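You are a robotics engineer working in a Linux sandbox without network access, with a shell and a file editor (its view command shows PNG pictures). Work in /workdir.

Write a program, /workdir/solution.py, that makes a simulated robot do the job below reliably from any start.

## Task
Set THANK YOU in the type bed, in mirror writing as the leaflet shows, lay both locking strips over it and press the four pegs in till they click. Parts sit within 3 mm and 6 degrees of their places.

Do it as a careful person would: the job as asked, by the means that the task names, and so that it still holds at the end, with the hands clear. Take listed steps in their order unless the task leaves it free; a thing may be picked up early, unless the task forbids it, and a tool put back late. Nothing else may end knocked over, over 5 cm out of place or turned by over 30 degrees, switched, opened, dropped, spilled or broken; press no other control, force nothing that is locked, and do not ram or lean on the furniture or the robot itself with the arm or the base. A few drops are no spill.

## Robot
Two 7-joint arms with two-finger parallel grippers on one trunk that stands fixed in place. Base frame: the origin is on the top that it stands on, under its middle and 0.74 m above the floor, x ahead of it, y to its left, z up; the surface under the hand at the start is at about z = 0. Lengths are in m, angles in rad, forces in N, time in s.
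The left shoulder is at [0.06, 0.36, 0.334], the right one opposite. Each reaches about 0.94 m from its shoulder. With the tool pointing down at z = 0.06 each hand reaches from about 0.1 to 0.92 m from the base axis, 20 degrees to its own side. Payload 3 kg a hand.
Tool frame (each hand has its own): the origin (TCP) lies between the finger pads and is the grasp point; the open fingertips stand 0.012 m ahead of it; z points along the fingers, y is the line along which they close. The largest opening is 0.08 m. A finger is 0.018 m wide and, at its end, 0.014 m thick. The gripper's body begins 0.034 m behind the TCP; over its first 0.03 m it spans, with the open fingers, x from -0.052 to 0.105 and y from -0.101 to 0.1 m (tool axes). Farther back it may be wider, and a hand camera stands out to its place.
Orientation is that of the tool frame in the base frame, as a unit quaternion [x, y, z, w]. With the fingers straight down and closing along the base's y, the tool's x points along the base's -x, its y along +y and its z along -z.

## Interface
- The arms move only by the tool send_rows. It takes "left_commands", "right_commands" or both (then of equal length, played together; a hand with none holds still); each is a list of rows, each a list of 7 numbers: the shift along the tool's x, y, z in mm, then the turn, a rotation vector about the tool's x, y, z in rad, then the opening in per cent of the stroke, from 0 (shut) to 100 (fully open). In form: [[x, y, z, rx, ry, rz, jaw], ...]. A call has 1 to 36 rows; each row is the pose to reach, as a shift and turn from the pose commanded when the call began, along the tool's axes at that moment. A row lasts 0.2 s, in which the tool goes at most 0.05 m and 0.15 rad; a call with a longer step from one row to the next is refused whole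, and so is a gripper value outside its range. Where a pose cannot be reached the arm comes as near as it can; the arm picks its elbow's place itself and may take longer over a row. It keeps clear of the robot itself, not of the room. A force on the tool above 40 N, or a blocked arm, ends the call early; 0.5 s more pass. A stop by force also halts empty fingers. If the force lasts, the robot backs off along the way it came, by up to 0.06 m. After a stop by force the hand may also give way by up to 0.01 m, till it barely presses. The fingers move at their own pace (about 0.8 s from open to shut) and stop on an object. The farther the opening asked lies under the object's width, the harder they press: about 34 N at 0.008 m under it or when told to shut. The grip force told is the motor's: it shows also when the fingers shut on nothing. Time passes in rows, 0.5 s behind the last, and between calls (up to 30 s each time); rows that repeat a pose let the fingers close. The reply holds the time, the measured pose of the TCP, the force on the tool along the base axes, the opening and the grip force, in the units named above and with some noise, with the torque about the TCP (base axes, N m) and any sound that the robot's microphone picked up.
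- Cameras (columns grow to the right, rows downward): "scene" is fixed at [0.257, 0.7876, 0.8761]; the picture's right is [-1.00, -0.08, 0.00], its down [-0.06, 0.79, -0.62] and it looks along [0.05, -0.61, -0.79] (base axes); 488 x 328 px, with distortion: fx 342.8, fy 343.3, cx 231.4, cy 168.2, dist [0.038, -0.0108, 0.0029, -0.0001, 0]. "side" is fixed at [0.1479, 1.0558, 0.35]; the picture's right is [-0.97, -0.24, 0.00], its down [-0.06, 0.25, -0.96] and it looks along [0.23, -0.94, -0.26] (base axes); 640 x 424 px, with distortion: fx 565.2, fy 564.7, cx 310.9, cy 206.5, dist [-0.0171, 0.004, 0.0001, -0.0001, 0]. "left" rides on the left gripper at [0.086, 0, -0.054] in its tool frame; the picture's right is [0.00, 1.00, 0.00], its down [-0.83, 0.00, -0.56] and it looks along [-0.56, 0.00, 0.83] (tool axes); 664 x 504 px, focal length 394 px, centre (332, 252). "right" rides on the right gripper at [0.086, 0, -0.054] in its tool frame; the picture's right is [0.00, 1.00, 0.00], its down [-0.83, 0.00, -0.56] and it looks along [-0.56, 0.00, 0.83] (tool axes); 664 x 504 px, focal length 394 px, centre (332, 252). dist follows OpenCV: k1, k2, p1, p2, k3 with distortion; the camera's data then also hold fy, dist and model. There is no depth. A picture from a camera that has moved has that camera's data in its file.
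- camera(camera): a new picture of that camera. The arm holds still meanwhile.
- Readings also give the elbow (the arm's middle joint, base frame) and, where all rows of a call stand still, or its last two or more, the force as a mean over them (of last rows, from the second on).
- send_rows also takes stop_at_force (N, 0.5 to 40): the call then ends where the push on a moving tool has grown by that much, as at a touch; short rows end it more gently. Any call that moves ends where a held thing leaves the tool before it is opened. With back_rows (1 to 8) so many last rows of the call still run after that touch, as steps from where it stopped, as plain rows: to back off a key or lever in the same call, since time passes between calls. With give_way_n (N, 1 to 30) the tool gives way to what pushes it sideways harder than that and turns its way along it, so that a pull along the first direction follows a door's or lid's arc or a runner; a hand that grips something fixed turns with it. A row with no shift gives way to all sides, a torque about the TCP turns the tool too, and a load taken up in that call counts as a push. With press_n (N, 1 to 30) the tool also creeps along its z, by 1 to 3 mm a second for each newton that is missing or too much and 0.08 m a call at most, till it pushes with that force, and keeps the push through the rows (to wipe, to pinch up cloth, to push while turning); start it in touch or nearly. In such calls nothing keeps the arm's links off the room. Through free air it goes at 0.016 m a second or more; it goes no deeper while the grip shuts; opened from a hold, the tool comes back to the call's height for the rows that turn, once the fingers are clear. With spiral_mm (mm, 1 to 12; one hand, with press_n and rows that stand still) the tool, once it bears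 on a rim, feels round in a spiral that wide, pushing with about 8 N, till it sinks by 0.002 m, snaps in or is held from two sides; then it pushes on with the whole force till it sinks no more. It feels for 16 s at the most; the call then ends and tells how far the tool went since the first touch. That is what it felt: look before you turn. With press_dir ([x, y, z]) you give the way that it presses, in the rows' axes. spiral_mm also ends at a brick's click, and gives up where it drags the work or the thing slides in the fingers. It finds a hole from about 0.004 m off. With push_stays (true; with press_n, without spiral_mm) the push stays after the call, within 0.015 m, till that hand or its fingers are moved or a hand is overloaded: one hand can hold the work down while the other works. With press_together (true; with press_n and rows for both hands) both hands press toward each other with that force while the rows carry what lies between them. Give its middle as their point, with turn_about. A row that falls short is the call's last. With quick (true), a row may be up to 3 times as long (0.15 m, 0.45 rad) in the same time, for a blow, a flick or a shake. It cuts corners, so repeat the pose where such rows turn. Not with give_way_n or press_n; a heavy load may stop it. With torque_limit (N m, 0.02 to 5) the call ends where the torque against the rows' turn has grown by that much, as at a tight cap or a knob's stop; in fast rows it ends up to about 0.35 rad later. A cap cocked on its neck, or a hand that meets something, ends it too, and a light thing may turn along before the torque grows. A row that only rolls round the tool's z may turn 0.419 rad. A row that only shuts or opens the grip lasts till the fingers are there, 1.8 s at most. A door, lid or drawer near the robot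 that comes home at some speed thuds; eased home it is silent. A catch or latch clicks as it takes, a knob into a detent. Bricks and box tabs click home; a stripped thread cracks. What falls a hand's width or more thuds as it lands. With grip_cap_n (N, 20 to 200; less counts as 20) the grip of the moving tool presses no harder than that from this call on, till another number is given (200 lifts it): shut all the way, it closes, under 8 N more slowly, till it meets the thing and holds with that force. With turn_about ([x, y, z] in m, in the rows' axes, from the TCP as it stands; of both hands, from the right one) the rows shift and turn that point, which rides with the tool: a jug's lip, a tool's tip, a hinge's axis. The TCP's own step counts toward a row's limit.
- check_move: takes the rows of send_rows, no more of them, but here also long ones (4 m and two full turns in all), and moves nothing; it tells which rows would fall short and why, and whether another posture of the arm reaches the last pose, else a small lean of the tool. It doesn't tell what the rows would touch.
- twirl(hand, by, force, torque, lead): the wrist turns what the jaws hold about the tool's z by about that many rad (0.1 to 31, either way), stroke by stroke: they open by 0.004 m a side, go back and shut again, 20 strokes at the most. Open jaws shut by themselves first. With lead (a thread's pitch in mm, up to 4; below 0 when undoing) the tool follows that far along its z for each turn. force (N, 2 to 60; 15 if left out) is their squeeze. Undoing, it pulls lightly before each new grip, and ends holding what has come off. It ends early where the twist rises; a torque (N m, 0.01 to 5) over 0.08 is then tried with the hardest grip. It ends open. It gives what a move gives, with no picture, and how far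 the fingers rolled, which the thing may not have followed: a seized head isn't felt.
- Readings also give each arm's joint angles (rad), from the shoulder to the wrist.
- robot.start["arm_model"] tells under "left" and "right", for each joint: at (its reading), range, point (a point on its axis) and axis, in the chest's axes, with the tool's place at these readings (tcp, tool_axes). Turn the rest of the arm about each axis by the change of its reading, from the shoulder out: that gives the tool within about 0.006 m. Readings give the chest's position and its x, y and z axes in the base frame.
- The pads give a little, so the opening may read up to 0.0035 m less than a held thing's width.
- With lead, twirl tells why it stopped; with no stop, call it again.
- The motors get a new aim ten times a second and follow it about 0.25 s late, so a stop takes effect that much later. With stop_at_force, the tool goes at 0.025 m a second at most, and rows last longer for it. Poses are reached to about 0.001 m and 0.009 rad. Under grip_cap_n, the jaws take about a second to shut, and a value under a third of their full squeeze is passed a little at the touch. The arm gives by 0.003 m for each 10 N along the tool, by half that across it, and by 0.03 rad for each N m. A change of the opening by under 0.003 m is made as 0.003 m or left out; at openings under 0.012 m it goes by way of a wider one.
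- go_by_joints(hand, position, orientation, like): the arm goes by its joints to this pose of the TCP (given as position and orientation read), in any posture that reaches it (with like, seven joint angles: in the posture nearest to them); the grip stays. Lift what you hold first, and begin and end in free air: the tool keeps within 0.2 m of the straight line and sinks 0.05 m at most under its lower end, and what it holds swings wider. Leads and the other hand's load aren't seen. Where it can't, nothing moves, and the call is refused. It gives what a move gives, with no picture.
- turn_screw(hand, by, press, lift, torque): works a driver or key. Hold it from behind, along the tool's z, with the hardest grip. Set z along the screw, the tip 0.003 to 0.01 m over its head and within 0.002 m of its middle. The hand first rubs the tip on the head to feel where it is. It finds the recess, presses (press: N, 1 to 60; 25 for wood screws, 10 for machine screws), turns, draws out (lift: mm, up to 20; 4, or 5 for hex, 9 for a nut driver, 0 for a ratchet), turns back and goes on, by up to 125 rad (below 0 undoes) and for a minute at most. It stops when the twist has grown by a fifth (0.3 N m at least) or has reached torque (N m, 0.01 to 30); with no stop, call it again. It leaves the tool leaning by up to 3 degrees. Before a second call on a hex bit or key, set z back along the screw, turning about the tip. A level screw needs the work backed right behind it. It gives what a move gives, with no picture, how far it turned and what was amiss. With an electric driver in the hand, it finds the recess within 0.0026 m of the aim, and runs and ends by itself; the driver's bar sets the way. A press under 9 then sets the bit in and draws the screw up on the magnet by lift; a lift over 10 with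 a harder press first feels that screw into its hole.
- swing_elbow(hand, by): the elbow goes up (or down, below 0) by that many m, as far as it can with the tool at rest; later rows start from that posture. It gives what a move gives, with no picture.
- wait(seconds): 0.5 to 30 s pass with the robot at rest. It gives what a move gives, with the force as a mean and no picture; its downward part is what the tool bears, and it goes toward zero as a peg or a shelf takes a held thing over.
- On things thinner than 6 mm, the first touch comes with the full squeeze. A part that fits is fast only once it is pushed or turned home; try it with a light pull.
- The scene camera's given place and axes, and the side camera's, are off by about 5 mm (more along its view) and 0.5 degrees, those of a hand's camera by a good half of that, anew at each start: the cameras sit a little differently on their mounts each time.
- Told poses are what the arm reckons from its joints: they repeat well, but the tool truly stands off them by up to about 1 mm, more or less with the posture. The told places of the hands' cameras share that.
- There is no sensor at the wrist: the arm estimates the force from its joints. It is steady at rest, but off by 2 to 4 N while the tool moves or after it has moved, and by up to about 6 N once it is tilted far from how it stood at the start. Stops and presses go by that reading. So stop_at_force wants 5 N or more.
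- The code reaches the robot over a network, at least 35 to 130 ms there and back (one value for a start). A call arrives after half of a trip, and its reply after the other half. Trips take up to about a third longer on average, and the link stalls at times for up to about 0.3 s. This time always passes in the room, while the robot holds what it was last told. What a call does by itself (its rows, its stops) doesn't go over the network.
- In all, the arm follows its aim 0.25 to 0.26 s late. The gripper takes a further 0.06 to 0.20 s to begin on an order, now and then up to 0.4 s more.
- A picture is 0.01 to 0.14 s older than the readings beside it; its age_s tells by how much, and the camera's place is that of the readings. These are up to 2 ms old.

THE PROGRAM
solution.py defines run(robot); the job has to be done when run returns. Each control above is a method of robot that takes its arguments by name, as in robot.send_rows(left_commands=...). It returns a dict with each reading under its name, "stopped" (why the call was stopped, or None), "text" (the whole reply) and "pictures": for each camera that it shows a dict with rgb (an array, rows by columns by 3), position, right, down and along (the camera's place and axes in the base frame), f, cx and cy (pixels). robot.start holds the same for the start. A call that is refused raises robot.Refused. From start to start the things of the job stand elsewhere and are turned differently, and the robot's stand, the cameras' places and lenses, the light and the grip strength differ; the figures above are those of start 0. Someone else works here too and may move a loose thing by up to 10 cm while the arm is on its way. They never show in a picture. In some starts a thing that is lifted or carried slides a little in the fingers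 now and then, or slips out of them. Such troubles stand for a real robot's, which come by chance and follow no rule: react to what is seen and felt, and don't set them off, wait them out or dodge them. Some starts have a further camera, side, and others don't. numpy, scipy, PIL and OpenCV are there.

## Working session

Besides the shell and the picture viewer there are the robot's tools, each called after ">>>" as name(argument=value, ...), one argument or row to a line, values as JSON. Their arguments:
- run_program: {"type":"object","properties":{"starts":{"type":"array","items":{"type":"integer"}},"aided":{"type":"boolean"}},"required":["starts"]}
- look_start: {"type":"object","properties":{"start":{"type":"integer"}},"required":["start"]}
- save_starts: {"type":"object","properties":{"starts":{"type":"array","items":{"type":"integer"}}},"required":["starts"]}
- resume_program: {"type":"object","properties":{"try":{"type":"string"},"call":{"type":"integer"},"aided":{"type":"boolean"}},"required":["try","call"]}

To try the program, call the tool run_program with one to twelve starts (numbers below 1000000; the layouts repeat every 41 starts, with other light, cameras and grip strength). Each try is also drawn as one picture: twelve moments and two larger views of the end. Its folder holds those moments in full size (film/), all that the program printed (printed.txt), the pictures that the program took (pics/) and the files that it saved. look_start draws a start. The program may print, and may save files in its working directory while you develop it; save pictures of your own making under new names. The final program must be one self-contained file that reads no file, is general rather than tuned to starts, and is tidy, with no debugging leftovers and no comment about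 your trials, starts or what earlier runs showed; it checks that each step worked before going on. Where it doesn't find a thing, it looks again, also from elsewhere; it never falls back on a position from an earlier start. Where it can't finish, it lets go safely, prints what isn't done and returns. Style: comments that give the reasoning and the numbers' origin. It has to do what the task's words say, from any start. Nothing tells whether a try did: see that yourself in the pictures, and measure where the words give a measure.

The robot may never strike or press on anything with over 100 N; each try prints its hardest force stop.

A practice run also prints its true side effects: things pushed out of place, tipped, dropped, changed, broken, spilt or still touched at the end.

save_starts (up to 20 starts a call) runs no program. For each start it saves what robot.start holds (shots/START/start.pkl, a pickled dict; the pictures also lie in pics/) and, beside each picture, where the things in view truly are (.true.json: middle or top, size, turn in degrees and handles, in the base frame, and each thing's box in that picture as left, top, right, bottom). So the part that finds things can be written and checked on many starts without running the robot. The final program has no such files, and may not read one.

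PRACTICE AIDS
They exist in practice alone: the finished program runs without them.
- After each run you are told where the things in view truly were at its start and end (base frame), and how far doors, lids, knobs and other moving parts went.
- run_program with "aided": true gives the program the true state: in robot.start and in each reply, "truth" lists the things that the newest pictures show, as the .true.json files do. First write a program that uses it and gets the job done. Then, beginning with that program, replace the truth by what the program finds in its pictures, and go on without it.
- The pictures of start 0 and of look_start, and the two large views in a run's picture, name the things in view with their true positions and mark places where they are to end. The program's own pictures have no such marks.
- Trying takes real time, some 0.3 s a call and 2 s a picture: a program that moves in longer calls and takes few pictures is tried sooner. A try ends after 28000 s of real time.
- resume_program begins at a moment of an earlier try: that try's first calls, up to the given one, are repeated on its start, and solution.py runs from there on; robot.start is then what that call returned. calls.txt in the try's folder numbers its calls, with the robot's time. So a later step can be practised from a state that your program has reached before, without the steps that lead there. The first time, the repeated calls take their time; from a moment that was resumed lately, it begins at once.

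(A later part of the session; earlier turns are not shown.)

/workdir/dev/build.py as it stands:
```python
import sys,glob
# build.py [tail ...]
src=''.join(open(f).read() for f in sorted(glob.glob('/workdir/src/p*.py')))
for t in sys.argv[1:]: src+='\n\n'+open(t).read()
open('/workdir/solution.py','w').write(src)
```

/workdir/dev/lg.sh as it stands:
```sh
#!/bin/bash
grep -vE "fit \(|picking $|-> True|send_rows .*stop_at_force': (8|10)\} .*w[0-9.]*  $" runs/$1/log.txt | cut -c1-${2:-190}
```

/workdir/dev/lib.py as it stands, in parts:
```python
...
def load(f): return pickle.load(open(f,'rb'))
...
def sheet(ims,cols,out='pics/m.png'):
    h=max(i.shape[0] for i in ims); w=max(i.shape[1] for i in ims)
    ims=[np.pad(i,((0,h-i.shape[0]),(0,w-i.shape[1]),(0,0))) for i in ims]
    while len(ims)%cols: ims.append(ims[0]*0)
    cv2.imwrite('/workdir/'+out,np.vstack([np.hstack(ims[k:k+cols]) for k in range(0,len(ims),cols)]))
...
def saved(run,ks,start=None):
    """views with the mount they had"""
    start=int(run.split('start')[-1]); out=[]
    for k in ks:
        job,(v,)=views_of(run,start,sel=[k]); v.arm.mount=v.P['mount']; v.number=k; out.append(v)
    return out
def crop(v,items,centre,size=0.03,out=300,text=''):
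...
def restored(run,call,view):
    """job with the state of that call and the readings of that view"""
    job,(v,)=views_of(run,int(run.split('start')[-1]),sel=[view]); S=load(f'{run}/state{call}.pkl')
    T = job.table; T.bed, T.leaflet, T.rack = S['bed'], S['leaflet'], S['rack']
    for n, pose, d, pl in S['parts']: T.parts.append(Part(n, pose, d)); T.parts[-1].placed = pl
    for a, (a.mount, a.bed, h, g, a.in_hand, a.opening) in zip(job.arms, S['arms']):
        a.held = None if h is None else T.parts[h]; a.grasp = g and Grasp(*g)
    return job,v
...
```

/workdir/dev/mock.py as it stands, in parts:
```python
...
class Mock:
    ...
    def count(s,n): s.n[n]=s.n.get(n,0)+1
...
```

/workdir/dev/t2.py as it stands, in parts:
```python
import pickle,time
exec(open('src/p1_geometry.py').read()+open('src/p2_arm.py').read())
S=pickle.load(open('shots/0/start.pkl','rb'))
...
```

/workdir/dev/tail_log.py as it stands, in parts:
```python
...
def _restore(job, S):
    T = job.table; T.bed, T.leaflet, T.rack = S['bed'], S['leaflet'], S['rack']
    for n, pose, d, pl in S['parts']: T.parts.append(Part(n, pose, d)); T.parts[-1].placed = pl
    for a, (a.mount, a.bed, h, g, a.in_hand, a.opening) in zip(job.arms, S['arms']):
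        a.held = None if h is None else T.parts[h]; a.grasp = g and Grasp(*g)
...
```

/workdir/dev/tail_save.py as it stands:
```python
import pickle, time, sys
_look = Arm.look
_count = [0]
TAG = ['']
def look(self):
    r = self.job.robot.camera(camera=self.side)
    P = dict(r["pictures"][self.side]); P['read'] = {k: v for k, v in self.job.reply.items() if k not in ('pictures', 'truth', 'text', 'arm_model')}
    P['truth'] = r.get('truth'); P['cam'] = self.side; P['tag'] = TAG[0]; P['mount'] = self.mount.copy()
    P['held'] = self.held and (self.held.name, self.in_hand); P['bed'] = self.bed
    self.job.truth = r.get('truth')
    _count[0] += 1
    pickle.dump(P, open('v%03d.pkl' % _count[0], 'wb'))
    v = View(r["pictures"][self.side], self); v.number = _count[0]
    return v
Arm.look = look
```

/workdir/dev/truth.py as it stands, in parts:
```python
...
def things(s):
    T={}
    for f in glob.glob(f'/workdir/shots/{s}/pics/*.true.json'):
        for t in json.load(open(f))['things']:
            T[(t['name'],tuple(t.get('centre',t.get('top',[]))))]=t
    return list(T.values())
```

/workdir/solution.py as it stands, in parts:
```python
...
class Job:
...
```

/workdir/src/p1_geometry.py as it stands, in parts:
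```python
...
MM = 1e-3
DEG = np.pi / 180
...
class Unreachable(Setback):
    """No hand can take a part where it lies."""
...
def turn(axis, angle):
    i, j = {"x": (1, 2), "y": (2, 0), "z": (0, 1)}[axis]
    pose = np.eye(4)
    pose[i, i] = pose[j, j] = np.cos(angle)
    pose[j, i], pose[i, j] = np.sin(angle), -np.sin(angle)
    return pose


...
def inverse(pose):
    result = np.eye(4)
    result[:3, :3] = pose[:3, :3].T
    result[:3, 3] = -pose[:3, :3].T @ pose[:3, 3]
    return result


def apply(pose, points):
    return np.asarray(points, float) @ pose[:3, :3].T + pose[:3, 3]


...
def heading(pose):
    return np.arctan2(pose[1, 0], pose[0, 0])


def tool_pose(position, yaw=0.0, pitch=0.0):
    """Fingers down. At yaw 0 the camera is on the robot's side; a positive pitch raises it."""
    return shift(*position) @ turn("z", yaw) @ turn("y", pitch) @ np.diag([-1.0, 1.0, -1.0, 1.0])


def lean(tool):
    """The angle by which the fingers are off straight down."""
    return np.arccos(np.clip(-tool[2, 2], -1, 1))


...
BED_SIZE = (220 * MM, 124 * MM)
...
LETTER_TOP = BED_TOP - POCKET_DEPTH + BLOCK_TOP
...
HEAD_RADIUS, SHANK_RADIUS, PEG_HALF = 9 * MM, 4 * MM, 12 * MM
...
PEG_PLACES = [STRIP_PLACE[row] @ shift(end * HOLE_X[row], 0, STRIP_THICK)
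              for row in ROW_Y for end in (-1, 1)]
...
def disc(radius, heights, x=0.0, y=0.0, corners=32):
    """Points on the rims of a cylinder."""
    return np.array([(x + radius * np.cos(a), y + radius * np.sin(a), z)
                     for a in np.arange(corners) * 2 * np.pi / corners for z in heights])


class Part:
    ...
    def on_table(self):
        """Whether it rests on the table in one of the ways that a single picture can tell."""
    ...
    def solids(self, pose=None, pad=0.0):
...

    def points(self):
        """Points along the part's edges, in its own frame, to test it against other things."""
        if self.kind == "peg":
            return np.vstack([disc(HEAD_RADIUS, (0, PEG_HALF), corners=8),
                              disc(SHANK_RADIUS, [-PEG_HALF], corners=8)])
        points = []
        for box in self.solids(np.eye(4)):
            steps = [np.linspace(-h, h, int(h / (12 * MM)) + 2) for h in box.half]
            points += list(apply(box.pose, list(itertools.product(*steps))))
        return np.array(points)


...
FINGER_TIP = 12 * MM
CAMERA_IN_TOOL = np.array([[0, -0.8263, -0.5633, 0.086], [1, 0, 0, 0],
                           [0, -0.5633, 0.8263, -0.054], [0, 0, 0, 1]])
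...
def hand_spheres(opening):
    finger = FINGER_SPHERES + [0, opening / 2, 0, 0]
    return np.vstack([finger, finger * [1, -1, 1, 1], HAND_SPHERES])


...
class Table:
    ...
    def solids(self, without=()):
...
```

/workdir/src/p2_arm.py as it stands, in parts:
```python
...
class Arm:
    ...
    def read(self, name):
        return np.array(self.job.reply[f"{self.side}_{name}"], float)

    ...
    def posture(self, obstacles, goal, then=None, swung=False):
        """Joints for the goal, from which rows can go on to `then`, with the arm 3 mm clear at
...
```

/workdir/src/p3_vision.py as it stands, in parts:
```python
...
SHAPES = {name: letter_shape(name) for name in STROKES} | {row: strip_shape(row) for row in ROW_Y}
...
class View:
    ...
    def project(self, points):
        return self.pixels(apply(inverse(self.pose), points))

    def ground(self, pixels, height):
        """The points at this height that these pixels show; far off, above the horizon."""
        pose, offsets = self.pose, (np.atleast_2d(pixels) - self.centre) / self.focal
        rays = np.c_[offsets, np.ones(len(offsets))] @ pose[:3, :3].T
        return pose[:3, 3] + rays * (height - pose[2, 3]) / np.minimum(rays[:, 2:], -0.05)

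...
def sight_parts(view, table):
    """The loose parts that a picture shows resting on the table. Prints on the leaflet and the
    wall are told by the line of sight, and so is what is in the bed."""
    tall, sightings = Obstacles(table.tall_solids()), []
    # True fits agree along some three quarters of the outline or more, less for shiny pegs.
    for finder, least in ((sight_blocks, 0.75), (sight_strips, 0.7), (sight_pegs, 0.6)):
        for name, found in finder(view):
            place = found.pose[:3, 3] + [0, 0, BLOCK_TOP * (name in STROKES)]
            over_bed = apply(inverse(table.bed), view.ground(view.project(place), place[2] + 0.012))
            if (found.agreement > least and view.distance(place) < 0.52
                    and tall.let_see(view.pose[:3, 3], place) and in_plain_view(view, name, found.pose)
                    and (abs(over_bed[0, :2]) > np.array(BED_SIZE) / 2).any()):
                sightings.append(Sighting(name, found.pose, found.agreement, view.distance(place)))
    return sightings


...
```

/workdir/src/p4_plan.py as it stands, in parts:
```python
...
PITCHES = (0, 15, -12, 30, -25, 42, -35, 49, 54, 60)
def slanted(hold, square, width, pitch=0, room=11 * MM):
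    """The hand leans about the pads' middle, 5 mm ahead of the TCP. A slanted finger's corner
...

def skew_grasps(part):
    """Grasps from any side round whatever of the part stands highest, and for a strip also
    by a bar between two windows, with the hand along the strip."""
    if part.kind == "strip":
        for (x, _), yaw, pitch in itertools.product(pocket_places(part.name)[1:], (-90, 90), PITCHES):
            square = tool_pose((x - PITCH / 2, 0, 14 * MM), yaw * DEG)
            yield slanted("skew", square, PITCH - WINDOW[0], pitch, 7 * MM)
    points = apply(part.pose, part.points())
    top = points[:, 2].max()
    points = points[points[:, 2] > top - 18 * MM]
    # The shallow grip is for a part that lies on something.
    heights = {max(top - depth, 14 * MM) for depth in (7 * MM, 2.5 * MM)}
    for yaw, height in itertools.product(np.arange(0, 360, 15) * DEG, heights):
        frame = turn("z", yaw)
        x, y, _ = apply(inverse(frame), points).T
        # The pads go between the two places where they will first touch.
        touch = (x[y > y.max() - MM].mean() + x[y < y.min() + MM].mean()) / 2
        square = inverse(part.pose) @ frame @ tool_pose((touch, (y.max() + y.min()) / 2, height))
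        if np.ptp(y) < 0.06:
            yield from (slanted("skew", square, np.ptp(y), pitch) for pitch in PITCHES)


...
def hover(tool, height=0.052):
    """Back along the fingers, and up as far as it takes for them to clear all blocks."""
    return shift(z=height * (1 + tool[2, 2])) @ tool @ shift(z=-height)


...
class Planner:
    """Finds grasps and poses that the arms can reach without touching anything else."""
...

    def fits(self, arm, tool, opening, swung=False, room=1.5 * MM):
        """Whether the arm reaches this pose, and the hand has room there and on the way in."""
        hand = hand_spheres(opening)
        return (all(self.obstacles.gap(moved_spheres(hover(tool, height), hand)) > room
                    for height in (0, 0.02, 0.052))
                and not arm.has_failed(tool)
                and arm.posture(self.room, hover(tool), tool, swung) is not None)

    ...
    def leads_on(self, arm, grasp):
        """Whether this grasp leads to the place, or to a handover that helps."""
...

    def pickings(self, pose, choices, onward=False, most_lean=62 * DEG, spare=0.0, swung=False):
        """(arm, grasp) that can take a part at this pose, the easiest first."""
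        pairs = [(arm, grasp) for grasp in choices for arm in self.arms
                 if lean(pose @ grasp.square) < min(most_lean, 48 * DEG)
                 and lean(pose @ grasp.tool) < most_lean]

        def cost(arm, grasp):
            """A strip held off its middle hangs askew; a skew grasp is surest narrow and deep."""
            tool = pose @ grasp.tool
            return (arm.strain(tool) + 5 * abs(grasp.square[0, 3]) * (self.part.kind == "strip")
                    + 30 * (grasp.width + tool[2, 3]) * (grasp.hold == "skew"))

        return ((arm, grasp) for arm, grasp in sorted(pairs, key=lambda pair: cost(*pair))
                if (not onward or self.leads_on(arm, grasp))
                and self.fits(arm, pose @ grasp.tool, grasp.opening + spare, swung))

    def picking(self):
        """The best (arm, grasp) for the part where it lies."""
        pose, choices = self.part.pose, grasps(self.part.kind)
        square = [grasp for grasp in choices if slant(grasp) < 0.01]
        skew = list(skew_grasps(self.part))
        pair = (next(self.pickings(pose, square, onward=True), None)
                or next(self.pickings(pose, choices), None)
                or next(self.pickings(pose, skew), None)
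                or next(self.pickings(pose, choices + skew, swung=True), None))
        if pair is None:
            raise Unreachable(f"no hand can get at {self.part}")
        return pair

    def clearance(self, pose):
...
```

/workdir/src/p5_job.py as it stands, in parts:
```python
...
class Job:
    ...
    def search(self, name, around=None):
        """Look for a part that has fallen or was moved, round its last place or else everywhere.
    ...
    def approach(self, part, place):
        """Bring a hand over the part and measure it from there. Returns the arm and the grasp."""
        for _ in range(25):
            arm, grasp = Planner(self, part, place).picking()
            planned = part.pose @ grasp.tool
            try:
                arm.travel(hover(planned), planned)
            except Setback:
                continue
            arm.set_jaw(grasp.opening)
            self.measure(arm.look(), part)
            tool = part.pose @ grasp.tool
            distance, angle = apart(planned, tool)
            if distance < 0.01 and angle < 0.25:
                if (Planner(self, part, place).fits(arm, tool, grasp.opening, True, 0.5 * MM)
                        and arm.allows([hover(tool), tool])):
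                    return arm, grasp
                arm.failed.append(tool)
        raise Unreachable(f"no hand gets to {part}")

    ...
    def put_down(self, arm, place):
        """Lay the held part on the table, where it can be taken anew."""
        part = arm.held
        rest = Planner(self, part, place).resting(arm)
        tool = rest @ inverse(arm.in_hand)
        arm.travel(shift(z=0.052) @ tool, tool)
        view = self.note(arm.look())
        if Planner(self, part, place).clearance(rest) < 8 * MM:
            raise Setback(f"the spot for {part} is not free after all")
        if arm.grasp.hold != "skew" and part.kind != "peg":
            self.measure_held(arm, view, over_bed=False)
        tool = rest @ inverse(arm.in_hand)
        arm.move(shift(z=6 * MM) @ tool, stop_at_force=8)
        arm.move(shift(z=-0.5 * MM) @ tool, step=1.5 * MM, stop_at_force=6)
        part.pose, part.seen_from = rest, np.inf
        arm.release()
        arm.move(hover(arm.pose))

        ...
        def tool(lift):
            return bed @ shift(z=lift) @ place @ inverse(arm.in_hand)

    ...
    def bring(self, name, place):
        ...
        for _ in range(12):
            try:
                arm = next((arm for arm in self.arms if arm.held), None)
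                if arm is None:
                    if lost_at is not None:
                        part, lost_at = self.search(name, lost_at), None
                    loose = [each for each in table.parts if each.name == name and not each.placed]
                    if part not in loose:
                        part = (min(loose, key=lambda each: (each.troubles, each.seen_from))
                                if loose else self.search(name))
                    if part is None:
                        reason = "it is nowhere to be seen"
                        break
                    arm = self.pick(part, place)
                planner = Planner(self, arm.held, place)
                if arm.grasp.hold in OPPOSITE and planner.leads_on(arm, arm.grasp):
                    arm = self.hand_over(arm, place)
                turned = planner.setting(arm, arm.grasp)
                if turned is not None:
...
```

```bash
cd /workdir && sed -n '176,184p;557,562p;607,613p' runs/024_start7/calls.txt; awk '$1>=174 && $1<=181' runs/024_start7/joints.txt;  dev/lg.sh 024_start7 170 | awk '/#164 bring/,/#266 bring/' | grep -v "best best" | head -50; python dev/sum.py 015_start0 020
```

```text
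176 282.1 s send_rows
177 283.3 s send_rows
178 284.7 s send_rows
179 287.0 s go_by_joints
180 289.6 s go_by_joints
181 291.8 s go_by_joints
182 294.0 s go_by_joints
183 296.1 s go_by_joints
184 296.2 s camera
557 837.2 s send_rows
558 839.3 s go_by_joints
559 841.1 s go_by_joints
560 843.7 s go_by_joints
561 846.1 s go_by_joints
562 846.2 s camera
607 913.1 s send_rows
608 915.1 s go_by_joints
609 916.4 s send_rows
610 919.5 s go_by_joints
611 919.7 s camera
612 921.2 s go_by_joints
613 921.3 s camera
180 right dq 2.04 d 0.18 took 2.1 qerr 1.21 [1.05, 0.34, -0.0, 2.17, 0.0, 0.63, -0.52]
181 right dq 0.88 d 0.44 took 2.5 qerr 0.01 [0.27, -0.24, 0.01, 2.48, -0.0, 0.9, 0.34]
#164 bring  N <[-30.  29.  12.] [-0.  0.  0.]>
  #164 pick  N<[187.6  49.    0. ] [165.9   0.    0. ]> <[-30.  29.  12.] [-0.  0.  0.]>
      -> (right, Grasp(top w24 <[ 0.  0. 30.] [ 180.    0. -180.]>)) 0.0s
    #164 park left array
    #171 measure  view35 N<[187.6  49.    0. ] [165.9   0.    0. ]>
    #177 grip right N<[187.6  47.8   0. ] [166.1   0.    0. ]> Grasp(top w24 <[ 0.  0. 30.] [ 180.    0. -180.]>) <[ 0.7 -0.5 30.2] [-179.9   -0.1 -180. ]>
    -> right 
  #179 set_part  right <[-30.  29.  12.] [-0.  0.  0.]>
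    ODD joints 1.21 stopped (right hand): the held thing left the tool; the commanded pose is now the measured one
    #180 t287.0 go_by_joints right {} [244.6  88.6  99.4] F [-0.6  1.2 -0.2] w0.0  the held thing left the tool; the commanded pose is now the 
    !! Lost block N slipped out of the right hand
  #180 search  N [0.2 0.1 0.1]
    #180 park right array
    #185 examine  N view36 [168.7 145.8]
      #185 park left array
      #192 park left array
      search_pose (36, 37, 38, 39, 40) N [168.7 145.8] Fit(<[126.7  24.5  15.3] [113.9  -0.1  96.3]> 1.00 85) 1.4s
      -> <[126.7  24.5  15.3] [113.9  -0.1  96.3]> 
    -> N<[126.7  24.5  15.3] [113.9  -0.1  96.3]> 
  #201 pick  N<[126.7  24.5  15.3] [113.9  -0.1  96.3]> <[-30.  29.  12.] [-0.  0.  0.]>
      -> (left, Grasp(skew w47 <[-7.  -1.  18.8] [-171.4  -53.4  -79.4]>)) 0.1s
    #201 park right array
    ODD joints 0.22 None
    #205 t340.8 go_by_joints left {} [119.6  42.3  72.8] F [ 0.4 -0.1 -0.2] w31.4  
    #208 measure  view42 N<[126.7  24.5  15.3] [113.9  -0.1  96.3]>
    #214 grip left N<[126.7  24.5  15.3] [113.9  -0.1  96.3]> Grasp(skew w47 <[-7.  -1.  18.8] [-171.4  -53.4  -79.4]>) <[-12.3  14.6   5.4] [126.1   0.1 -83.9]>
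    -> left 
  #216 put_down  left <[-30.  29.  12.] [-0.  0.  0.]>
    #216 resting  left
      -> <[144.1  53.9  14.1] [53.9 -0.1 96.3]> 4.5s
    ODD joints 0.32 None
    #217 t359.7 go_by_joints left {} [156.3  69.5  71.6] F [ 0.1  0.6 -1.3] w42.4  
    #221 t364.6 send_rows left {'stop_at_force': 6} [156.   68.3  20.4] F [ 0.2  1.9 -0.9] w42.4  the force on the tool changed by as much as was asked; the c
  #223 pick  N<[144.1  53.9  14.1] [53.9 -0.1 96.3]> <[-30.  29.  12.] [-0.  0.  0.]>
      -> (right, Grasp(lower w28 <[-5.  0.  5.] [-0.  0. 90.]>)) 0.0s
    #223 park left array
    #230 measure  view44 N<[144.1  53.9  14.1] [53.9 -0.1 96.3]>
    #236 grip right N<[144.1  53.9  14.1] [53.9 -0.1 96.3]> Grasp(lower w28 <[-5.  0.  5.] [-0.  0. 90.]>) <[4.8 0.5 5.3] [ -0.1  -0.3 -90.1]>
    -> right 
  #238 hand_over  right <[-30.  29.  12.] [-0.  0.  0.]>
    #238 meeting  right
      -> (<[420.   0. 110.] [ 90.   0. 135.]>, Grasp(top w24 <[ 0.  0. 30.] [ 180.    0. -180.]>)) 0.0s
    ODD joints 0.20 None
    #242 t399.0 go_by_joints left {} [419.7  67.7 169.4] F [0.7 3.4 0.6] w57.4  
    #248 grip left N<[144.1  53.9  14.1] [53.9 -0.1 96.3]> Grasp(top w24 <[ 0.  0. 30.] [ 180.    0. -180.]>) <[ 0.3 -0.2 30.3] [-179.9   -0.1  179.9]>
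    -> left 
  #251 set_part  left <[-30.  29.  12.] [180.   0.   0.]>
    ODD joints 0.25 None
    #254 t414.1 go_by_joints left {} [338.5 130.6  94.5] F [ 0.2  1.2 -0.8] w23.4  
       in hand view47 ok off grasp [ 1.7 -0.8  0.  -0.3  1.4 -0.1]
== 015_start0 ['214', '366.4'] Not done: block O is not in its place (no hand can get at block O)
 SURVEY#25 |T#40x l@ |H#61x l@ |A#82x l@ |N#105x r@ |K#128x r@ |Y#149x r
   {#168 t281.5 send_rows right {} [270.5  20.4  87.3] F [-1.5  0.3  1.6] w0.0 stopped in row 5 (right hand): the held thing left the tool}
   [Lost block Y slipped out of the right hand] SEARCH#169x r@ |O#214
   [Setback no hand can get at block O]
   [Setback no hand can get at block O]
   [Setback no hand can get at block O]
   [Setback no hand can get at block O]
   [Setback no hand can get at block O]
   [Setback no hand can get at block O]
   [Setback no hand can get at block O]
   [Setback no hand can get at block O]
   [Setback no hand can get at block O]
   [Setback no hand can get at block O]
   [Setback block O is not in its place (no hand can get at block O)]
== 020_start0 ['635', '938.6'] Done: THANK YOU is set, both strips lie over it and all four pegs clicked.
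 SURVEY#28 |T#50 l |H#73 l@ |A#97 l |N#122 r |K#149 r@ |Y#175 l~ r@ |O#225 l~ r@ |U#275 r~ r@ INSPECT#318 |long#324 r |short#354 r INSPECT#377 |peg#384 lsk
   {#396 t561.0 send_rows left {} [343.4 221.6  65.4] F [-0.2 -2.1 -2.1] w0.0  the held thing left the tool; the commanded pose is now the}
   [Lost a peg slipped out of the left hand] SEARCH#397 EXAMINE#400 llo r 'snap' |peg#440 lup~ rlo l 'snap' |peg#503 llo r 'snap' |peg#545xxxx lsk~ llo r 'snap' INSPECT#626
== 020_start1 ['705', '1144.8'] Done: THANK YOU is set, both strips lie over it and all four pegs clicked.
 SURVEY#26 |T#50 l |H#72 r@ |A#101 l~ l |N#147 r@ |K#174 SEARCH#174 EXAMINE#194 EXAMINE#216 l False
   [Lost block K was missed] SEARCH#229 EXAMINE#232 l~ r |Y#286 r |O#307 r@ |U#334 l~ r INSPECT#385 |long#393 l |short#417 r INSPECT#445 |peg#452 llo r 'snap' |peg#492 lup~ llo r 'snap' |peg#555 lup~ llo r 'snap' |peg#619 rlo l 'snap' INSPECT#696
== 020_start19 ['1242', '1928.5'] Not done (a peg is not in its place: the right hand has no free way to [0.3 0.2 0.1]). Still to be set: a peg.
 SURVEY#31 |T#49 l@ |H#73 l~ l |A#114 l |N#135 r@ |K#162 l |Y#188 r |O#213 r@ |U#237xxxx r~ r@ INSPECT#291 |long#297 l~
   {#320 t428.3 send_rows left {} [307.1 373.5  17.5] F [-1.1  4.1  1.3] w38.4  the force on the tool passed its limit at 40 N (the readings} r |short#349
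   [Lost the short strip is no longer where it was] SEARCH#352 EXAMINE#359
   [Lost the short strip is no longer where it was] SEARCH#369 EXAMINE#375
   [Lost the short strip is no longer where it was] SEARCH#384 EXAMINE#390
   [Lost the short strip is no longer where it was] SEARCH#399 EXAMINE#405
   [Lost the short strip is no longer where it was] SEARCH#414 EXAMINE#420
   [Lost the short strip is no longer where it was] SEARCH#429 EXAMINE#435
   [Lost the short strip is no longer where it was] SEARCH#444 EXAMINE#450
   [Lost the short strip is no longer where it was] EMPTY_HANDS#459
   [Setback the short strip is not in its place: the short strip is no longer where it was] INSPECT#459 |short#483
   [Lost the short strip is no longer where it was] SEARCH#486 EXAMINE#491
   [Lost the short strip is no longer where it was] SEARCH#500 EXAMINE#506 r INSPECT#535 |peg#541 lup~ llo r 'snap' |peg#612xxxxxxxx rup~ llo r 'snap' |peg#681
   [Unreachable no hand gets to a peg] EMPTY_HANDS#864
   [Setback a peg is not in its place: no hand gets to a peg] |peg#864 rsk~
   [Setback the right hand has no free way to [0.4 0.3 0.1]]~ llo r
   [Setback the right hand has no free way to [0.2 0.1 0.1]]
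   [Setback the right hand has no free way to [0.2 0.1 0.1]]
   [Setback the right hand has no free way to [0.2 0.1 0.1]]
   [Setback the right hand has no free way to [0.2 0.1 0.1]]
   [Setback the right hand has no free way to [0.2 0.1 0.1]]
   [Setback the right hand has no free way to [0.2 0.1 0.1]] EMPTY_HANDS#912~
   [Setback the right hand has no free way to [0.4 0.  0.1]]
   [Setback a peg is not in its place: the right hand has no free way to [0.2 0.1 0.1]] INSPECT#915 |peg#940 lsk~ llo r
   [Setback the right hand has no free way to [0.3 0.2 0.1]]
   [Setback the right hand has no free way to [0.3 0.2 0.1]]
   [Setback the right hand has no free way to [0.3 0.2 0.1]]
   [Setback the right hand has no free way to [0.3 0.2 0.1]]
   [Setback the right hand has no free way to [0.3 0.2 0.1]]
   [Setback the right hand has no free way to [0.3 0.2 0.1]]~ EMPTY_HANDS#994
   [Setback a peg is not in its place: it did not go in] |peg#994 lbo rup~
   [Setback the right hand has no free way to [ 0.3 -0.   0.1]]~
   [Setback the right hand has no free way to [ 0.3 -0.   0.1]]~
   [Setback the right hand has no free way to [ 0.3 -0.   0.1]]~ llo r
   [Setback the right hand has no free way to [0.2 0.1 0.1]] 'snap' INSPECT#1072xxxx |peg#1098
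   [Lost a peg was missed] SEARCH#1105 EXAMINE#1108 lbo False
   [Lost a peg was missed] SEARCH#1138 EXAMINE#1141 lbo False
   [Lost a peg was missed] SEARCH#1170 EXAMINE#1173 lbo False
   [Lost a peg was missed] SEARCH#1203 EXAMINE#1206 llo r
   [Setback the right hand has no free way to [0.3 0.2 0.1]]
   [Setback the right hand has no free way to [0.3 0.2 0.1]]
   [Setback the right hand has no free way to [0.3 0.2 0.1]]
   [Setback the right hand has no free way to [0.3 0.2 0.1]] EMPTY_HANDS#1231~
   [Setback the right hand has no free way to [0.4 0.  0.1]]
   [Setback a peg is not in its place: the right hand has no free way to [0.3 0.2 0.1]] INSPECT#1234
== 020_start38 ['881', '1305.2'] Done: THANK YOU is set, both strips lie over it and all four pegs clicked.
 SURVEY#31 |T#52 l~ l |H#93 SEARCH#93 EXAMINE#97 lsk False
   [Lost block H was missed] SEARCH#115 EXAMINE#124 r~xxxxxxxx l~ l@ |A#204 r |N#234 l@ |K#268 r~ l@ |Y#316 l@ |O#340 l@ |U#362 rsk~xxxxxxxx l~ l@ INSPECT#443 |long#450 l |short#479 r INSPECT#506 |peg#509 llo r 'snap' |peg#552 rlo l 'snap' |peg#587 rlo l 'snap' |peg#627 rbo lup~ llo r False
   [Setback the right hand missed a peg in the other] r False
   [Setback the right hand missed a peg in the other] r False
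   [Setback the right hand missed a peg in the other] r False
   [Setback the right hand missed a peg in the other] r False
   [Setback the right hand missed a peg in the other] r False
   [Setback the right hand missed a peg in the other] r False
   [Setback the right hand missed a peg in the other] EMPTY_HANDS#755~
   [Setback a peg is not in its place: the right hand missed a peg in the other] INSPECT#764 |peg#794 lbo rup~ rlo l 'snap' INSPECT#869
```

```bash
cd /workdir && cat dev/resume.py; ls runs/024_start7 | grep state | tr '\n' ' '; sed -n '620,628p' runs/024_start7/calls.txt; dev/lg.sh 024_start29 200 | awk '/#70 bring/,/#154 bring/' | grep -v "best best" | sed -n '12,40p'; dev/lg.sh 024_start29 200 | grep -B6 -A3 UNSEEN
```

```text
import sys,base64,subprocess
# resume.py try call [tails]: builds solution.py that restores the job's state of that moment
t,c=sys.argv[1:3]
b=base64.b64encode(open(f'/workdir/runs/{t}/state{c}.pkl','rb').read()).decode()
open('/tmp/tail_state.py','w').write(f"""import base64
def _fwp(self):
    _restore(self, pickle.loads(base64.b64decode('{b}')))
    Job.survey = lambda self, views=(): setattr(Job, 'survey', _survey)
_survey = Job.survey
Job.find_work_place = _fwp
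_calls[0] = {c}
""")
subprocess.run(['python','/workdir/dev/build.py','/workdir/dev/tail_save.py','/workdir/dev/tail_log.py','/tmp/tail_state.py']+sys.argv[3:])
state1032.pkl state1050.pkl state109.pkl state122.pkl state135.pkl state148.pkl state164.pkl state179.pkl state180.pkl state201.pkl state216.pkl state223.pkl state238.pkl state251.pkl state266.pkl state280.pkl state292.pkl state305.pkl state318.pkl state331.pkl state343.pkl state363.pkl state372.pkl state383.pkl state397.pkl state399.pkl state414.pkl state422.pkl state435.pkl state445.pkl state460.pkl state467.pkl state480.pkl state493.pkl state495.pkl state507.pkl state520.pkl state543.pkl state55.pkl state559.pkl state572.pkl state587.pkl state595.pkl state609.pkl state611.pkl state626.pkl state641.pkl state654.pkl state668.pkl state67.pkl state681.pkl state688.pkl state702.pkl state709.pkl state721.pkl state728.pkl state740.pkl state747.pkl state759.pkl state766.pkl state778.pkl state78.pkl state785.pkl state797.pkl state804.pkl state816.pkl state823.pkl state835.pkl state842.pkl state854.pkl state861.pkl state873.pkl state880.pkl state892.pkl state899.pkl state935.pkl state946.pkl state95.pkl state958.pkl state972.pkl state977.pkl state994.pkl 620 935.5 s go_by_joints
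621 937.6 s go_by_joints
622 937.7 s camera
623 940.0 s go_by_joints
624 940.1 s camera
625 945.5 s go_by_joints
626 947.4 s go_by_joints
627 950.5 s go_by_joints
628 953.5 s go_by_joints
#96 bring  A <[ 0. 29. 12.] [-0.  0.  0.]>
  #96 pick  A<[320.5 359.6   0. ] [-141.    0.    0.]> <[ 0. 29. 12.] [-0.  0.  0.]>
      -> (right, Grasp(top w24 <[ 0.  0. 30.] [ 180.    0. -180.]>)) 0.0s
    #96 park left array
    #106 measure  view26 A<[320.5 359.6   0. ] [-141.    0.    0.]>
    #112 grip right A<[320.  358.6   0. ] [-139.1    0.     0. ]> Grasp(top w24 <[ 0.  0. 30.] [ 180.    0. -180.]>) <[ 0.   0.2 29.9] [-179.8    0.5 -179.9]>
    -> right 
  #114 set_part  right <[ 0. 29. 12.] [-0.  0.  0.]>
    #114 park left array
      #115 REFUSED go_by_joints it found no way there; nothing moved
      !! Setback the left hand did not get there: it fell short
    !! Setback the left hand did not get there: it fell short
  #118 put_down  right <[ 0. 29. 12.] [-0.  0.  0.]>
    #118 resting  right
      -> <[374.3 340.5   0. ] [90.2  0.   0. ]> 0.1s
    #118 park left array
       in hand view27 ok off grasp [-0.6  0.8  1.   0.3 -0.2 -0.1]
    #124 t187.7 send_rows right {'stop_at_force': 6} [373.6 341.5  30.3] F [ 2.2  1.1 -0.9] w23.2  
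  #126 pick  A<[374.3 340.5   0. ] [90.2  0.   0. ]> <[ 0. 29. 12.] [-0.  0.  0.]>
      -> (left, Grasp(top w24 <[ 0.  0. 30.] [ -0.   0. 180.]>)) 0.0s
    #126 park right array
    #134 measure  view28 A<[374.3 340.5   0. ] [90.2  0.   0. ]>
    #138 grip left A<[374.5 341.3   0. ] [90.3  0.   0. ]> Grasp(top w24 <[ 0.  0. 30.] [ -0.   0. 180.]>) <[-0.   0.  29.7] [  0.    0.2 179.9]>
    -> left 
  #140 set_part  left <[ 0. 29. 12.] [-0.  0.  0.]>
       in hand view29 ok off grasp [ 0.6 -0.6 -0.   0.1 -0.2 -0. ]
       in hand view30 ok off grasp [ 1.  -0.4 -0.1  0.2 -0.1 -0.1]
    #150 t224.8 send_rows left {'stop_at_force': 7} [338.9  99.6  49.7] F [-0.2  1.7 -0.6] w23.2  the force on the tool changed by as much as was asked; the c
    #151 t231.7 send_rows left {'press_n': 10, 'spiral_mm': 4} [338.1 100.3  41.9] F [2.3 0.  1.6] w23.2 {'first touch': [-0.001, 0.0006, 0.0002]} it sank and bears again, or is held from two sides; t
    -> left 
  #239 put_down  left <[ 30. -29.  12.] [-0.  0.  0.]>
    #239 resting  left
      -> <[ 196.6 -200.2    0. ] [90.2  0.   0. ]> 0.1s
       best best Fit(<[ 192.3 -200.    52.6] [90.4  5.6 -0.3]> 0.55 84)
       best best Fit(<[ 188.6 -200.2   53. ] [90.3  5.8 -0.3]> 0.57 83)
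       in hand view42 UNSEEN off grasp [-0.2  0.   0.3 -0.   0.1  0. ]
    #245 t361.3 send_rows left {'stop_at_force': 6} [ 199.6 -200.5   33.1] F [0.2 0.5 0.6] w19.2  
  #247 pick  Y<[ 196.6 -200.2    0. ] [90.2  0.   0. ]> <[ 30. -29.  12.] [-0.  0.  0.]>
      -> (left, Grasp(top w24 <[ 0.  0. 30.] [ -0.   0. 180.]>)) 0.0s
```

```bash
cd /workdir && cat > /tmp/a.py <<'E'
exec(open('dev/lib.py').read())
run='runs/024_start29'
v,=saved(run,[42]); n,ih=v.P['held']
pose=v.tool@ih
a=crop(v,[([SHAPES[n]],pose)],apply(pose,(0,0,.03)),0.04,500,'expected')
b=cv2.resize(np.ascontiguousarray(v.P['rgb'][...,::-1]),(660,500))
sheet([a,b],2)
E
python /tmp/a.py;  dev/lg.sh 024_start29 200 | awk '/#210 bring/,/#273 bring/' | grep -v "best best" | head -30; awk '$1>=96 && $1<=122' runs/024_start29/joints.txt; sed -n '112,120p' runs/024_start29/calls.txt
```

```text
#210 bring  Y <[ 30. -29.  12.] [-0.  0.  0.]>
  #210 pick  Y<[ 222.4 -243.1    0. ] [102.8   0.    0. ]> <[ 30. -29.  12.] [-0.  0.  0.]>
      -> (left, Grasp(top w24 <[ 0.  0. 30.] [ -0.   0. 180.]>)) 0.0s
    #210 park right array
    #216 REFUSED go_by_joints it found no way there; nothing moved
    #222 check left 2 row 2: the arm would meet the robot's body; short by 0.051 m and 0.0 rad; no cle
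      -> (left, Grasp(top w24 <[ 0.  0. 30.] [ 180.    0. -180.]>)) 0.0s
    #227 measure  view40 Y<[ 222.4 -243.1    0. ] [102.8   0.    0. ]>
      -> (left, Grasp(top w20 <[-0.  -2.9 33. ] [ 90.   0. 145.]>)) 0.0s
    #231 measure  view41 Y<[ 142.  -246.7    0. ] [100.4   0.    0. ]>
    #237 grip left Y<[ 143.2 -247.3    0. ] [99.7  0.   0. ]> Grasp(top w20 <[-0.  -2.9 33. ] [ 90.   0. 145.]>) <[16.4  0.2 28.9] [ 90.3  35.1 179.9]>
    -> left 
  #239 put_down  left <[ 30. -29.  12.] [-0.  0.  0.]>
    #239 resting  left
      -> <[ 196.6 -200.2    0. ] [90.2  0.   0. ]> 0.1s
       in hand view42 UNSEEN off grasp [-0.2  0.   0.3 -0.   0.1  0. ]
    #245 t361.3 send_rows left {'stop_at_force': 6} [ 199.6 -200.5   33.1] F [0.2 0.5 0.6] w19.2  
  #247 pick  Y<[ 196.6 -200.2    0. ] [90.2  0.   0. ]> <[ 30. -29.  12.] [-0.  0.  0.]>
      -> (left, Grasp(top w24 <[ 0.  0. 30.] [ -0.   0. 180.]>)) 0.0s
    #252 measure  view43 Y<[ 196.6 -200.2    0. ] [90.2  0.   0. ]>
    #257 grip left Y<[ 195.1 -201.     0. ] [89.4  0.   0. ]> Grasp(top w24 <[ 0.  0. 30.] [ -0.   0. 180.]>) <[ 0.1 -0.2 29.9] [ -0.1   0.  180. ]>
    -> left 
  #259 set_part  left <[ 30. -29.  12.] [-0.  0.  0.]>
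       in hand view44 ok off grasp [ 1.7 -1.1 -0.3  0.1 -0.8 -0.2]
       in hand view45 ok off grasp [ 1.7 -0.8 -0.2  0.   0.1 -0.2]
    #269 t390.1 send_rows left {'stop_at_force': 7} [281.2  68.5  50.1] F [ 0.7  0.9 -0.1] w23.2  the force on the tool changed by as much as was asked; the c
    #270 t392.7 send_rows left {'press_n': 10, 'spiral_mm': 4} [281.1  68.7  42. ] F [ 1.2  1.  -1. ] w23.2 {'first touch': [-0.0002, 0.0001, -0.0079]} it sank and bears again, or is held from two sid
    #273 shows_set  view46 Y <[ 30. -29.  12.] [-0.  0.  0.]>
#273 bring  O <[  0. -29.  12.] [-0.  0.  0.]>
97 left dq 0.99 d 0.41 took 2.5 qerr 0.01 [-0.19, -0.15, 0.0, 2.65, 0.01, 0.64, -0.52]
98 left dq 1.00 d 0.41 took 2.4 qerr 0.01 [-1.19, -0.44, 0.0, 2.58, 0.0, 1.0, -0.26]
99 left dq 1.00 d 0.37 took 2.3 qerr 0.06 [-2.18, -0.73, 0.0, 2.51, -0.0, 1.37, 0.0]
100 right dq 0.74 d 0.33 took 2.8 qerr 0.00 [-0.97, -0.4, 0.17, 2.56, -0.11, 0.95, -0.16]
101 right dq 0.75 d 0.42 took 2.7 qerr 0.01 [-0.23, -0.21, 0.38, 2.26, -0.2, 1.05, -0.33]
102 right dq 0.72 d 0.37 took 2.0 qerr 0.01 [0.5, 0.4, 0.18, 1.7, -0.1, 1.02, 0.1]
103 right dq 0.73 d 0.45 took 2.7 qerr 0.01 [1.22, 1.01, 0.0, 1.15, 0.0, 0.99, 0.54]
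119 left dq 0.57 d 0.29 took 1.7 qerr 0.06 [-2.18, -0.73, 0.0, 2.51, -0.0, 1.37, 0.0]
120 right dq 4.09 d 0.06 took 6.3 qerr 0.05 [1.15, 1.02, 0.0, 1.13, 0.0, 0.99, -3.57]
112 166.3 s send_rows
113 167.4 s send_rows
114 168.8 s send_rows
115 169.2 s check_move
116 173.7 s send_rows
117 174.8 s send_rows
118 176.7 s go_by_joints
119 183.0 s go_by_joints
120 183.1 s check_move
```

View /workdir/pics/m.png

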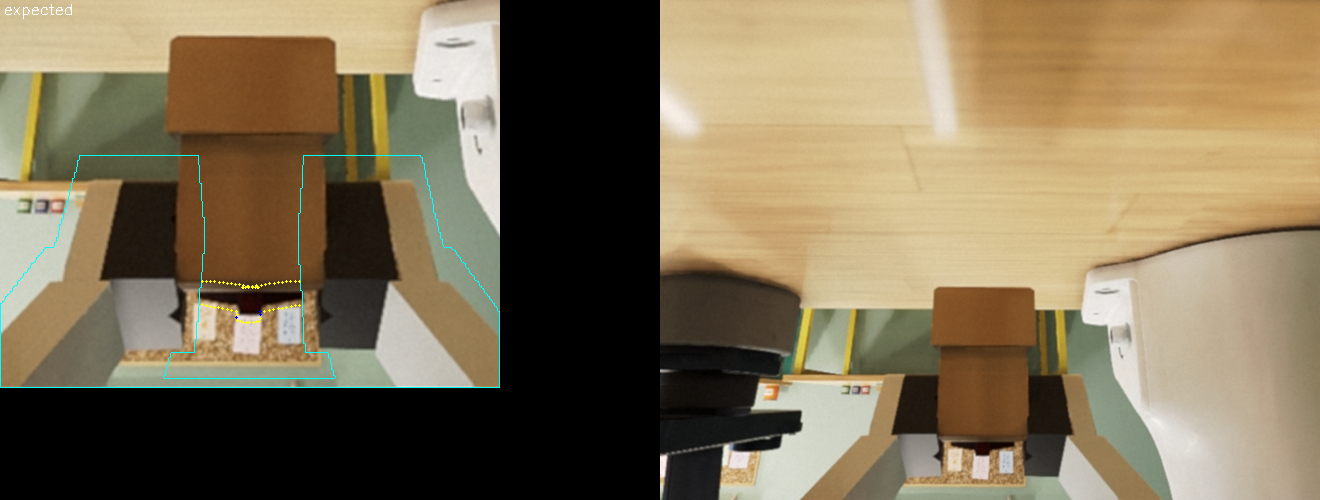

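```bash
cd /workdir && cp -r src dev/src_v024 && python - <<'E'
def sub(f,a,b):
    s=open(f).read(); assert s.count(a)==1,(f,a,s.count(a)); open(f,'w').write(s.replace(a,b))
g,v,p,j='src/p1_geometry.py','src/p3_vision.py','src/p4_plan.py','src/p5_job.py'
sub(g,'''    def points(self):
        """Points along the part's edges, in its own frame, to test it against other things."""
        if self.kind == "peg":
            return np.vstack([disc(HEAD_RADIUS, (0, PEG_HALF), corners=8),
                              disc(SHANK_RADIUS, [-PEG_HALF], corners=8)])
        points = []
        for box in self.solids(np.eye(4)):
            steps = [np.linspace(-h, h, int(h / (12 * MM)) + 2) for h in box.half]
''','''    def points(self, step=0.024):
        """Points of the part in its own frame, at most a step apart, to test it against others."""
        if self.kind == "peg":
            corners = max(8, int(2 * np.pi * HEAD_RADIUS / step))
            return np.vstack([disc(HEAD_RADIUS, (0, PEG_HALF), corners=corners),
                              disc(SHANK_RADIUS, (0, -PEG_HALF), corners=corners)])
        points = []
        for box in self.solids(np.eye(4)):
            steps = [np.linspace(-h, h, int(2 * h / step) + 2) for h in box.half]
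''')
sub(p,'''def skew_grasps(part):
    """Grasps from any side round whatever of the part stands highest, and for a strip also
    by a bar between two windows, with the hand along the strip."""
''','''def skew_grasps(part, depths):
    """Grasps from any side, with the fingertips so many mm under the part's highest point.
    A strip may also be taken by a bar between two windows, with the hand along the strip."""
''')
sub(p,'''    points = apply(part.pose, part.points())
    top = points[:, 2].max()
    points = points[points[:, 2] > top - 18 * MM]
    # The shallow grip is for a part that lies on something.
    heights = {max(top - depth, 14 * MM) for depth in (7 * MM, 2.5 * MM)}
    for yaw, height in itertools.product(np.arange(0, 360, 15) * DEG, heights):
        frame = turn("z", yaw)
        x, y, _ = apply(inverse(frame), points).T
        # The pads go between the two places where they will first touch.
        touch = (x[y > y.max() - MM].mean() + x[y < y.min() + MM].mean()) / 2
        square = inverse(part.pose) @ frame @ tool_pose((touch, (y.max() + y.min()) / 2, height))
        if np.ptp(y) < 0.06:
            yield from (slanted("skew", square, np.ptp(y), pitch) for pitch in PITCHES)
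''','''    points = apply(part.pose, part.points(3 * MM))
    tips = {max(points[:, 2].max() - depth * MM, 2 * MM) for depth in depths}
    for yaw, tip in itertools.product(np.arange(0, 360, 15) * DEG, tips):
        frame = turn("z", yaw)
        x, y, _ = apply(inverse(frame), points[points[:, 2] > tip]).T
        # The pads go between the two places where they will first touch.
        touch = (x[y > y.max() - MM].mean() + x[y < y.min() + MM].mean()) / 2
        square = frame @ tool_pose((touch, (y.max() + y.min()) / 2, tip + FINGER_TIP))
        if np.ptp(y) < 0.06:
            yield from (slanted("skew", inverse(part.pose) @ square, np.ptp(y), pitch)
                        for pitch in PITCHES)
''')
sub(p,'''    def fits(self, arm, tool, opening, swung=False, room=1.5 * MM):
        """Whether the arm reaches this pose, and the hand has room there and on the way in."""
        hand = hand_spheres(opening)
''','''    def fits(self, arm, tool, opening, barely=False):
        """Whether the arm reaches this pose, and the hand has room there and on the way in.
        Barely: with less room, or with the elbow swung aside."""
        hand, room = hand_spheres(opening), 0.5 * MM if barely else 1.5 * MM
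''')
sub(p,"arm.posture(self.room, hover(tool), tool, swung) is not None)","arm.posture(self.room, hover(tool), tool, swung=barely) is not None)")
sub(p,"spare=0.0, swung=False):","spare=0.0, barely=False):")
sub(p,"grasp.opening + spare, swung))","grasp.opening + spare, barely))")
sub(p,'''        skew = list(skew_grasps(self.part))
        pair = (next(self.pickings(pose, square, onward=True), None)
                or next(self.pickings(pose, choices), None)
                or next(self.pickings(pose, skew), None)
                or next(self.pickings(pose, choices + skew, swung=True), None))
        if pair is None:
            raise Unreachable(f"no hand can get at {self.part}")
        return pair
''','''        if not any(self.leads_on(arm, grasp) for grasp in square if grasp.hold == "top"
                   for arm in self.arms):
            raise Unreachable("no hand can get at the place")
        # The shallow grips are for a part that is sunk between others: a peg that has fallen
        # between the two strips stands out by 6 mm.
        deep = list(skew_grasps(self.part, (19, 14.5)))
        pair = (next(self.pickings(pose, square, onward=True), None)
                or next(self.pickings(pose, choices), None)
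                or next(self.pickings(pose, deep), None)
                or next(self.pickings(pose, choices + deep, barely=True), None)
                or next(self.pickings(pose, skew_grasps(self.part, (11, 8, 6, 4.5)), barely=True), None))
        if pair is None:
            raise Unreachable(f"no hand can get at {self.part}")
        return pair
''')
sub(j,"fits(arm, tool, grasp.opening, True, 0.5 * MM)","fits(arm, tool, grasp.opening, barely=True)")
sub(j,'''        if arm.grasp.hold != "skew" and part.kind != "peg":
''','''        faces_camera = arm.in_hand[:3, 2] @ CAMERA_IN_TOOL[:3, 3] > 0.03
        if arm.grasp.hold != "skew" and part.kind != "peg" and faces_camera:
''')
sub(j,'''                        part = (min(loose, key=lambda each: (each.troubles, each.seen_from))
                                if loose else self.search(name))
''','''                        # A peg that has fallen on the bed goes first, as it may be in the way.
                        loose.sort(key=lambda each: (each.troubles, each.on_table(), each.seen_from))
                        part = loose[0] if loose else self.search(name)
''')
sub(v,'''            over_bed = apply(inverse(table.bed), view.ground(view.project(place), place[2] + 0.012))
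''','''            raised = [place[2] + 0.012] + [LETTER_TOP - 0.01] * (name == "peg")
            over_bed = [apply(inverse(table.bed), view.ground(view.project(place), height)[0])
                        for height in raised]
''')
sub(v,'''                    and (abs(over_bed[0, :2]) > np.array(BED_SIZE) / 2).any()):''','''                    and all((abs(point[:2]) > np.array(BED_SIZE) / 2).any() for point in over_bed)):''')
E
cat > /tmp/a.py <<'E'
exec(open('dev/lib.py').read())
run='runs/024_start7'
job,v=restored(run,626,100)
part=[p for p in job.table.parts if p.name=='peg' and not p.placed and not p.on_table()][0]
for place in PEG_PLACES:
    t=time.time()
    try:
        arm,g=Planner(job,part,place).picking(); T=part.pose@g.tool
        print(arm.side,g.hold,g.width,T[:3,3],np.degrees(heading(T)),np.degrees(lean(T)),time.time()-t)
    except Setback as e: print(e,time.time()-t)
E
python /tmp/a.py
```

```text
right skew 0.012965202166682753 [0.311 0.043 0.048] -165.0 0.0 0.9514725208282471
right skew 0.012965202166682753 [0.311 0.043 0.048] -165.0 0.0 0.9357407093048096
right skew 0.012965202166682753 [0.311 0.043 0.048] -165.0 0.0 1.0409886837005615
right skew 0.012965202166682753 [0.311 0.043 0.048] -165.0 0.0 1.054558515548706
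```

```bash
cd /workdir && cat > dev/resume.py <<'E'
import sys,base64,subprocess,pickle
# resume.py try call [tails]: builds solution.py that restores the job's state of that moment
t,c=sys.argv[1:3]
b=base64.b64encode(open(f'/workdir/runs/{t}/state{c}.pkl','rb').read()).decode()
k=int(t.split('start')[-1])%41
m=base64.b64encode(pickle.dumps(pickle.load(open(f'/workdir/shots/{k}/start.pkl','rb'))['arm_model'])).decode()
open('/tmp/tail_state.py','w').write(f"""import base64
_MODEL = base64.b64decode('{m}')
def _fwp(self):
    _restore(self, pickle.loads(base64.b64decode('{b}')))
    Job.survey = lambda self, views=(): setattr(Job, 'survey', _survey)
_survey = Job.survey
Job.find_work_place = _fwp
_calls[0] = {c}
""")
subprocess.run(['python','/workdir/dev/build.py','/workdir/dev/tail_save.py','/workdir/dev/tail_log.py','/tmp/tail_state.py']+sys.argv[3:])
E
python dev/resume.py 024_start7 626 && python -c "import solution"
```

```text
(no output)
```

>>> resume_program(
  try="024_start7",
  call=623,
)

```text
start 7: the program ran to its end; ended at 933 s after 0 calls; force stops 61, the hardest at 79 N; side effects: none; picture: runs/025_start7/film.png
truly, at the start (base frame, m): letter t block middle [0.301, 0.327, 0.019], turned 171.0 degrees; letter h block middle [0.506, -0.179, 0.019], turned 157.0 degrees; letter a block middle [0.469, 0.35, 0.019], turned -98.0 degrees; letter n block middle [0.189, 0.048, 0.019], turned -14.0 degrees; letter k block middle [0.509, 0.188, 0.019], turned -174.0 degrees; long locking strip middle [0.076, 0.209, 0.004], turned 5.0 degrees; letter y block middle [0.339, -0.132, 0.019], turned -140.0 degrees; letter o block middle [0.328, 0.255, 0.019], turned 86.0 degrees; letter u block middle [0.238, -0.255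, 0.019], turned 64.0 degrees; short locking strip middle [0.413, 0.153, 0.004], turned 93.0 degrees; locking peg middle [0.161, -0.007, 0.009], turned 139.0 degrees; locking peg middle [0.489, -0.07, 0.009], turned -49.0 degrees; locking peg middle [0.465, 0.063, 0.009], turned -72.0 degrees; locking peg middle [0.283, -0.206, 0.009], turned -169.0 degrees; letter e block middle [0.285, 0.41, 0.019], turned -75.0 degrees; leaflet middle [0.664, 0.1, 0.133], turned -90.0 degrees
truly, at the end (base frame, m): letter t block middle [0.339, 0.04, 0.031], turned -90.0 degrees; letter h block middle [0.339, 0.07, 0.031], turned -90.0 degrees; letter a block middle [0.339, 0.1, 0.031], turned -90.0 degrees; letter n block middle [0.208, 0.092, 0.013], turned 140.0 degrees; letter k block middle [0.509, 0.188, 0.019], turned -174.0 degrees; long locking strip middle [0.076, 0.209, 0.004], turned 5.0 degrees; letter y block middle [0.341, -0.133, 0.019], turned -141.0 degrees; letter o block middle [0.328, 0.255, 0.019], turned 86.0 degrees; letter u block middle [0.238, -0.255, 0.019], turned 64.0 degrees; short locking strip middle [0.413, 0.153, 0.004], turned 93.0 degrees; locking peg middle [0.161, -0.007, 0.009], turned 139.0 degrees; locking peg middle [0.489, -0.07, 0.009], turned -49.0 degrees; locking peg middle [0.465, 0.063, 0.009], turned -72.0 degrees; locking peg middle [0.283, -0.206, 0.009], turned -169.0 degrees; letter l block middle [0.28, -0.145, 0.019], turned -110.0 degrees; letter e block middle [0.285, 0.41, 0.019], turned -75.0 degrees
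Traceback (most recent call last):
  File "solution.py", line 2178, in g
    r = f(*a, **k)
  File "solution.py", line 1759, in survey
    table, views = self.table, list(views)
                               ~~~~^^^^^^^
TypeError: 'NoneType' object is not iterable
```

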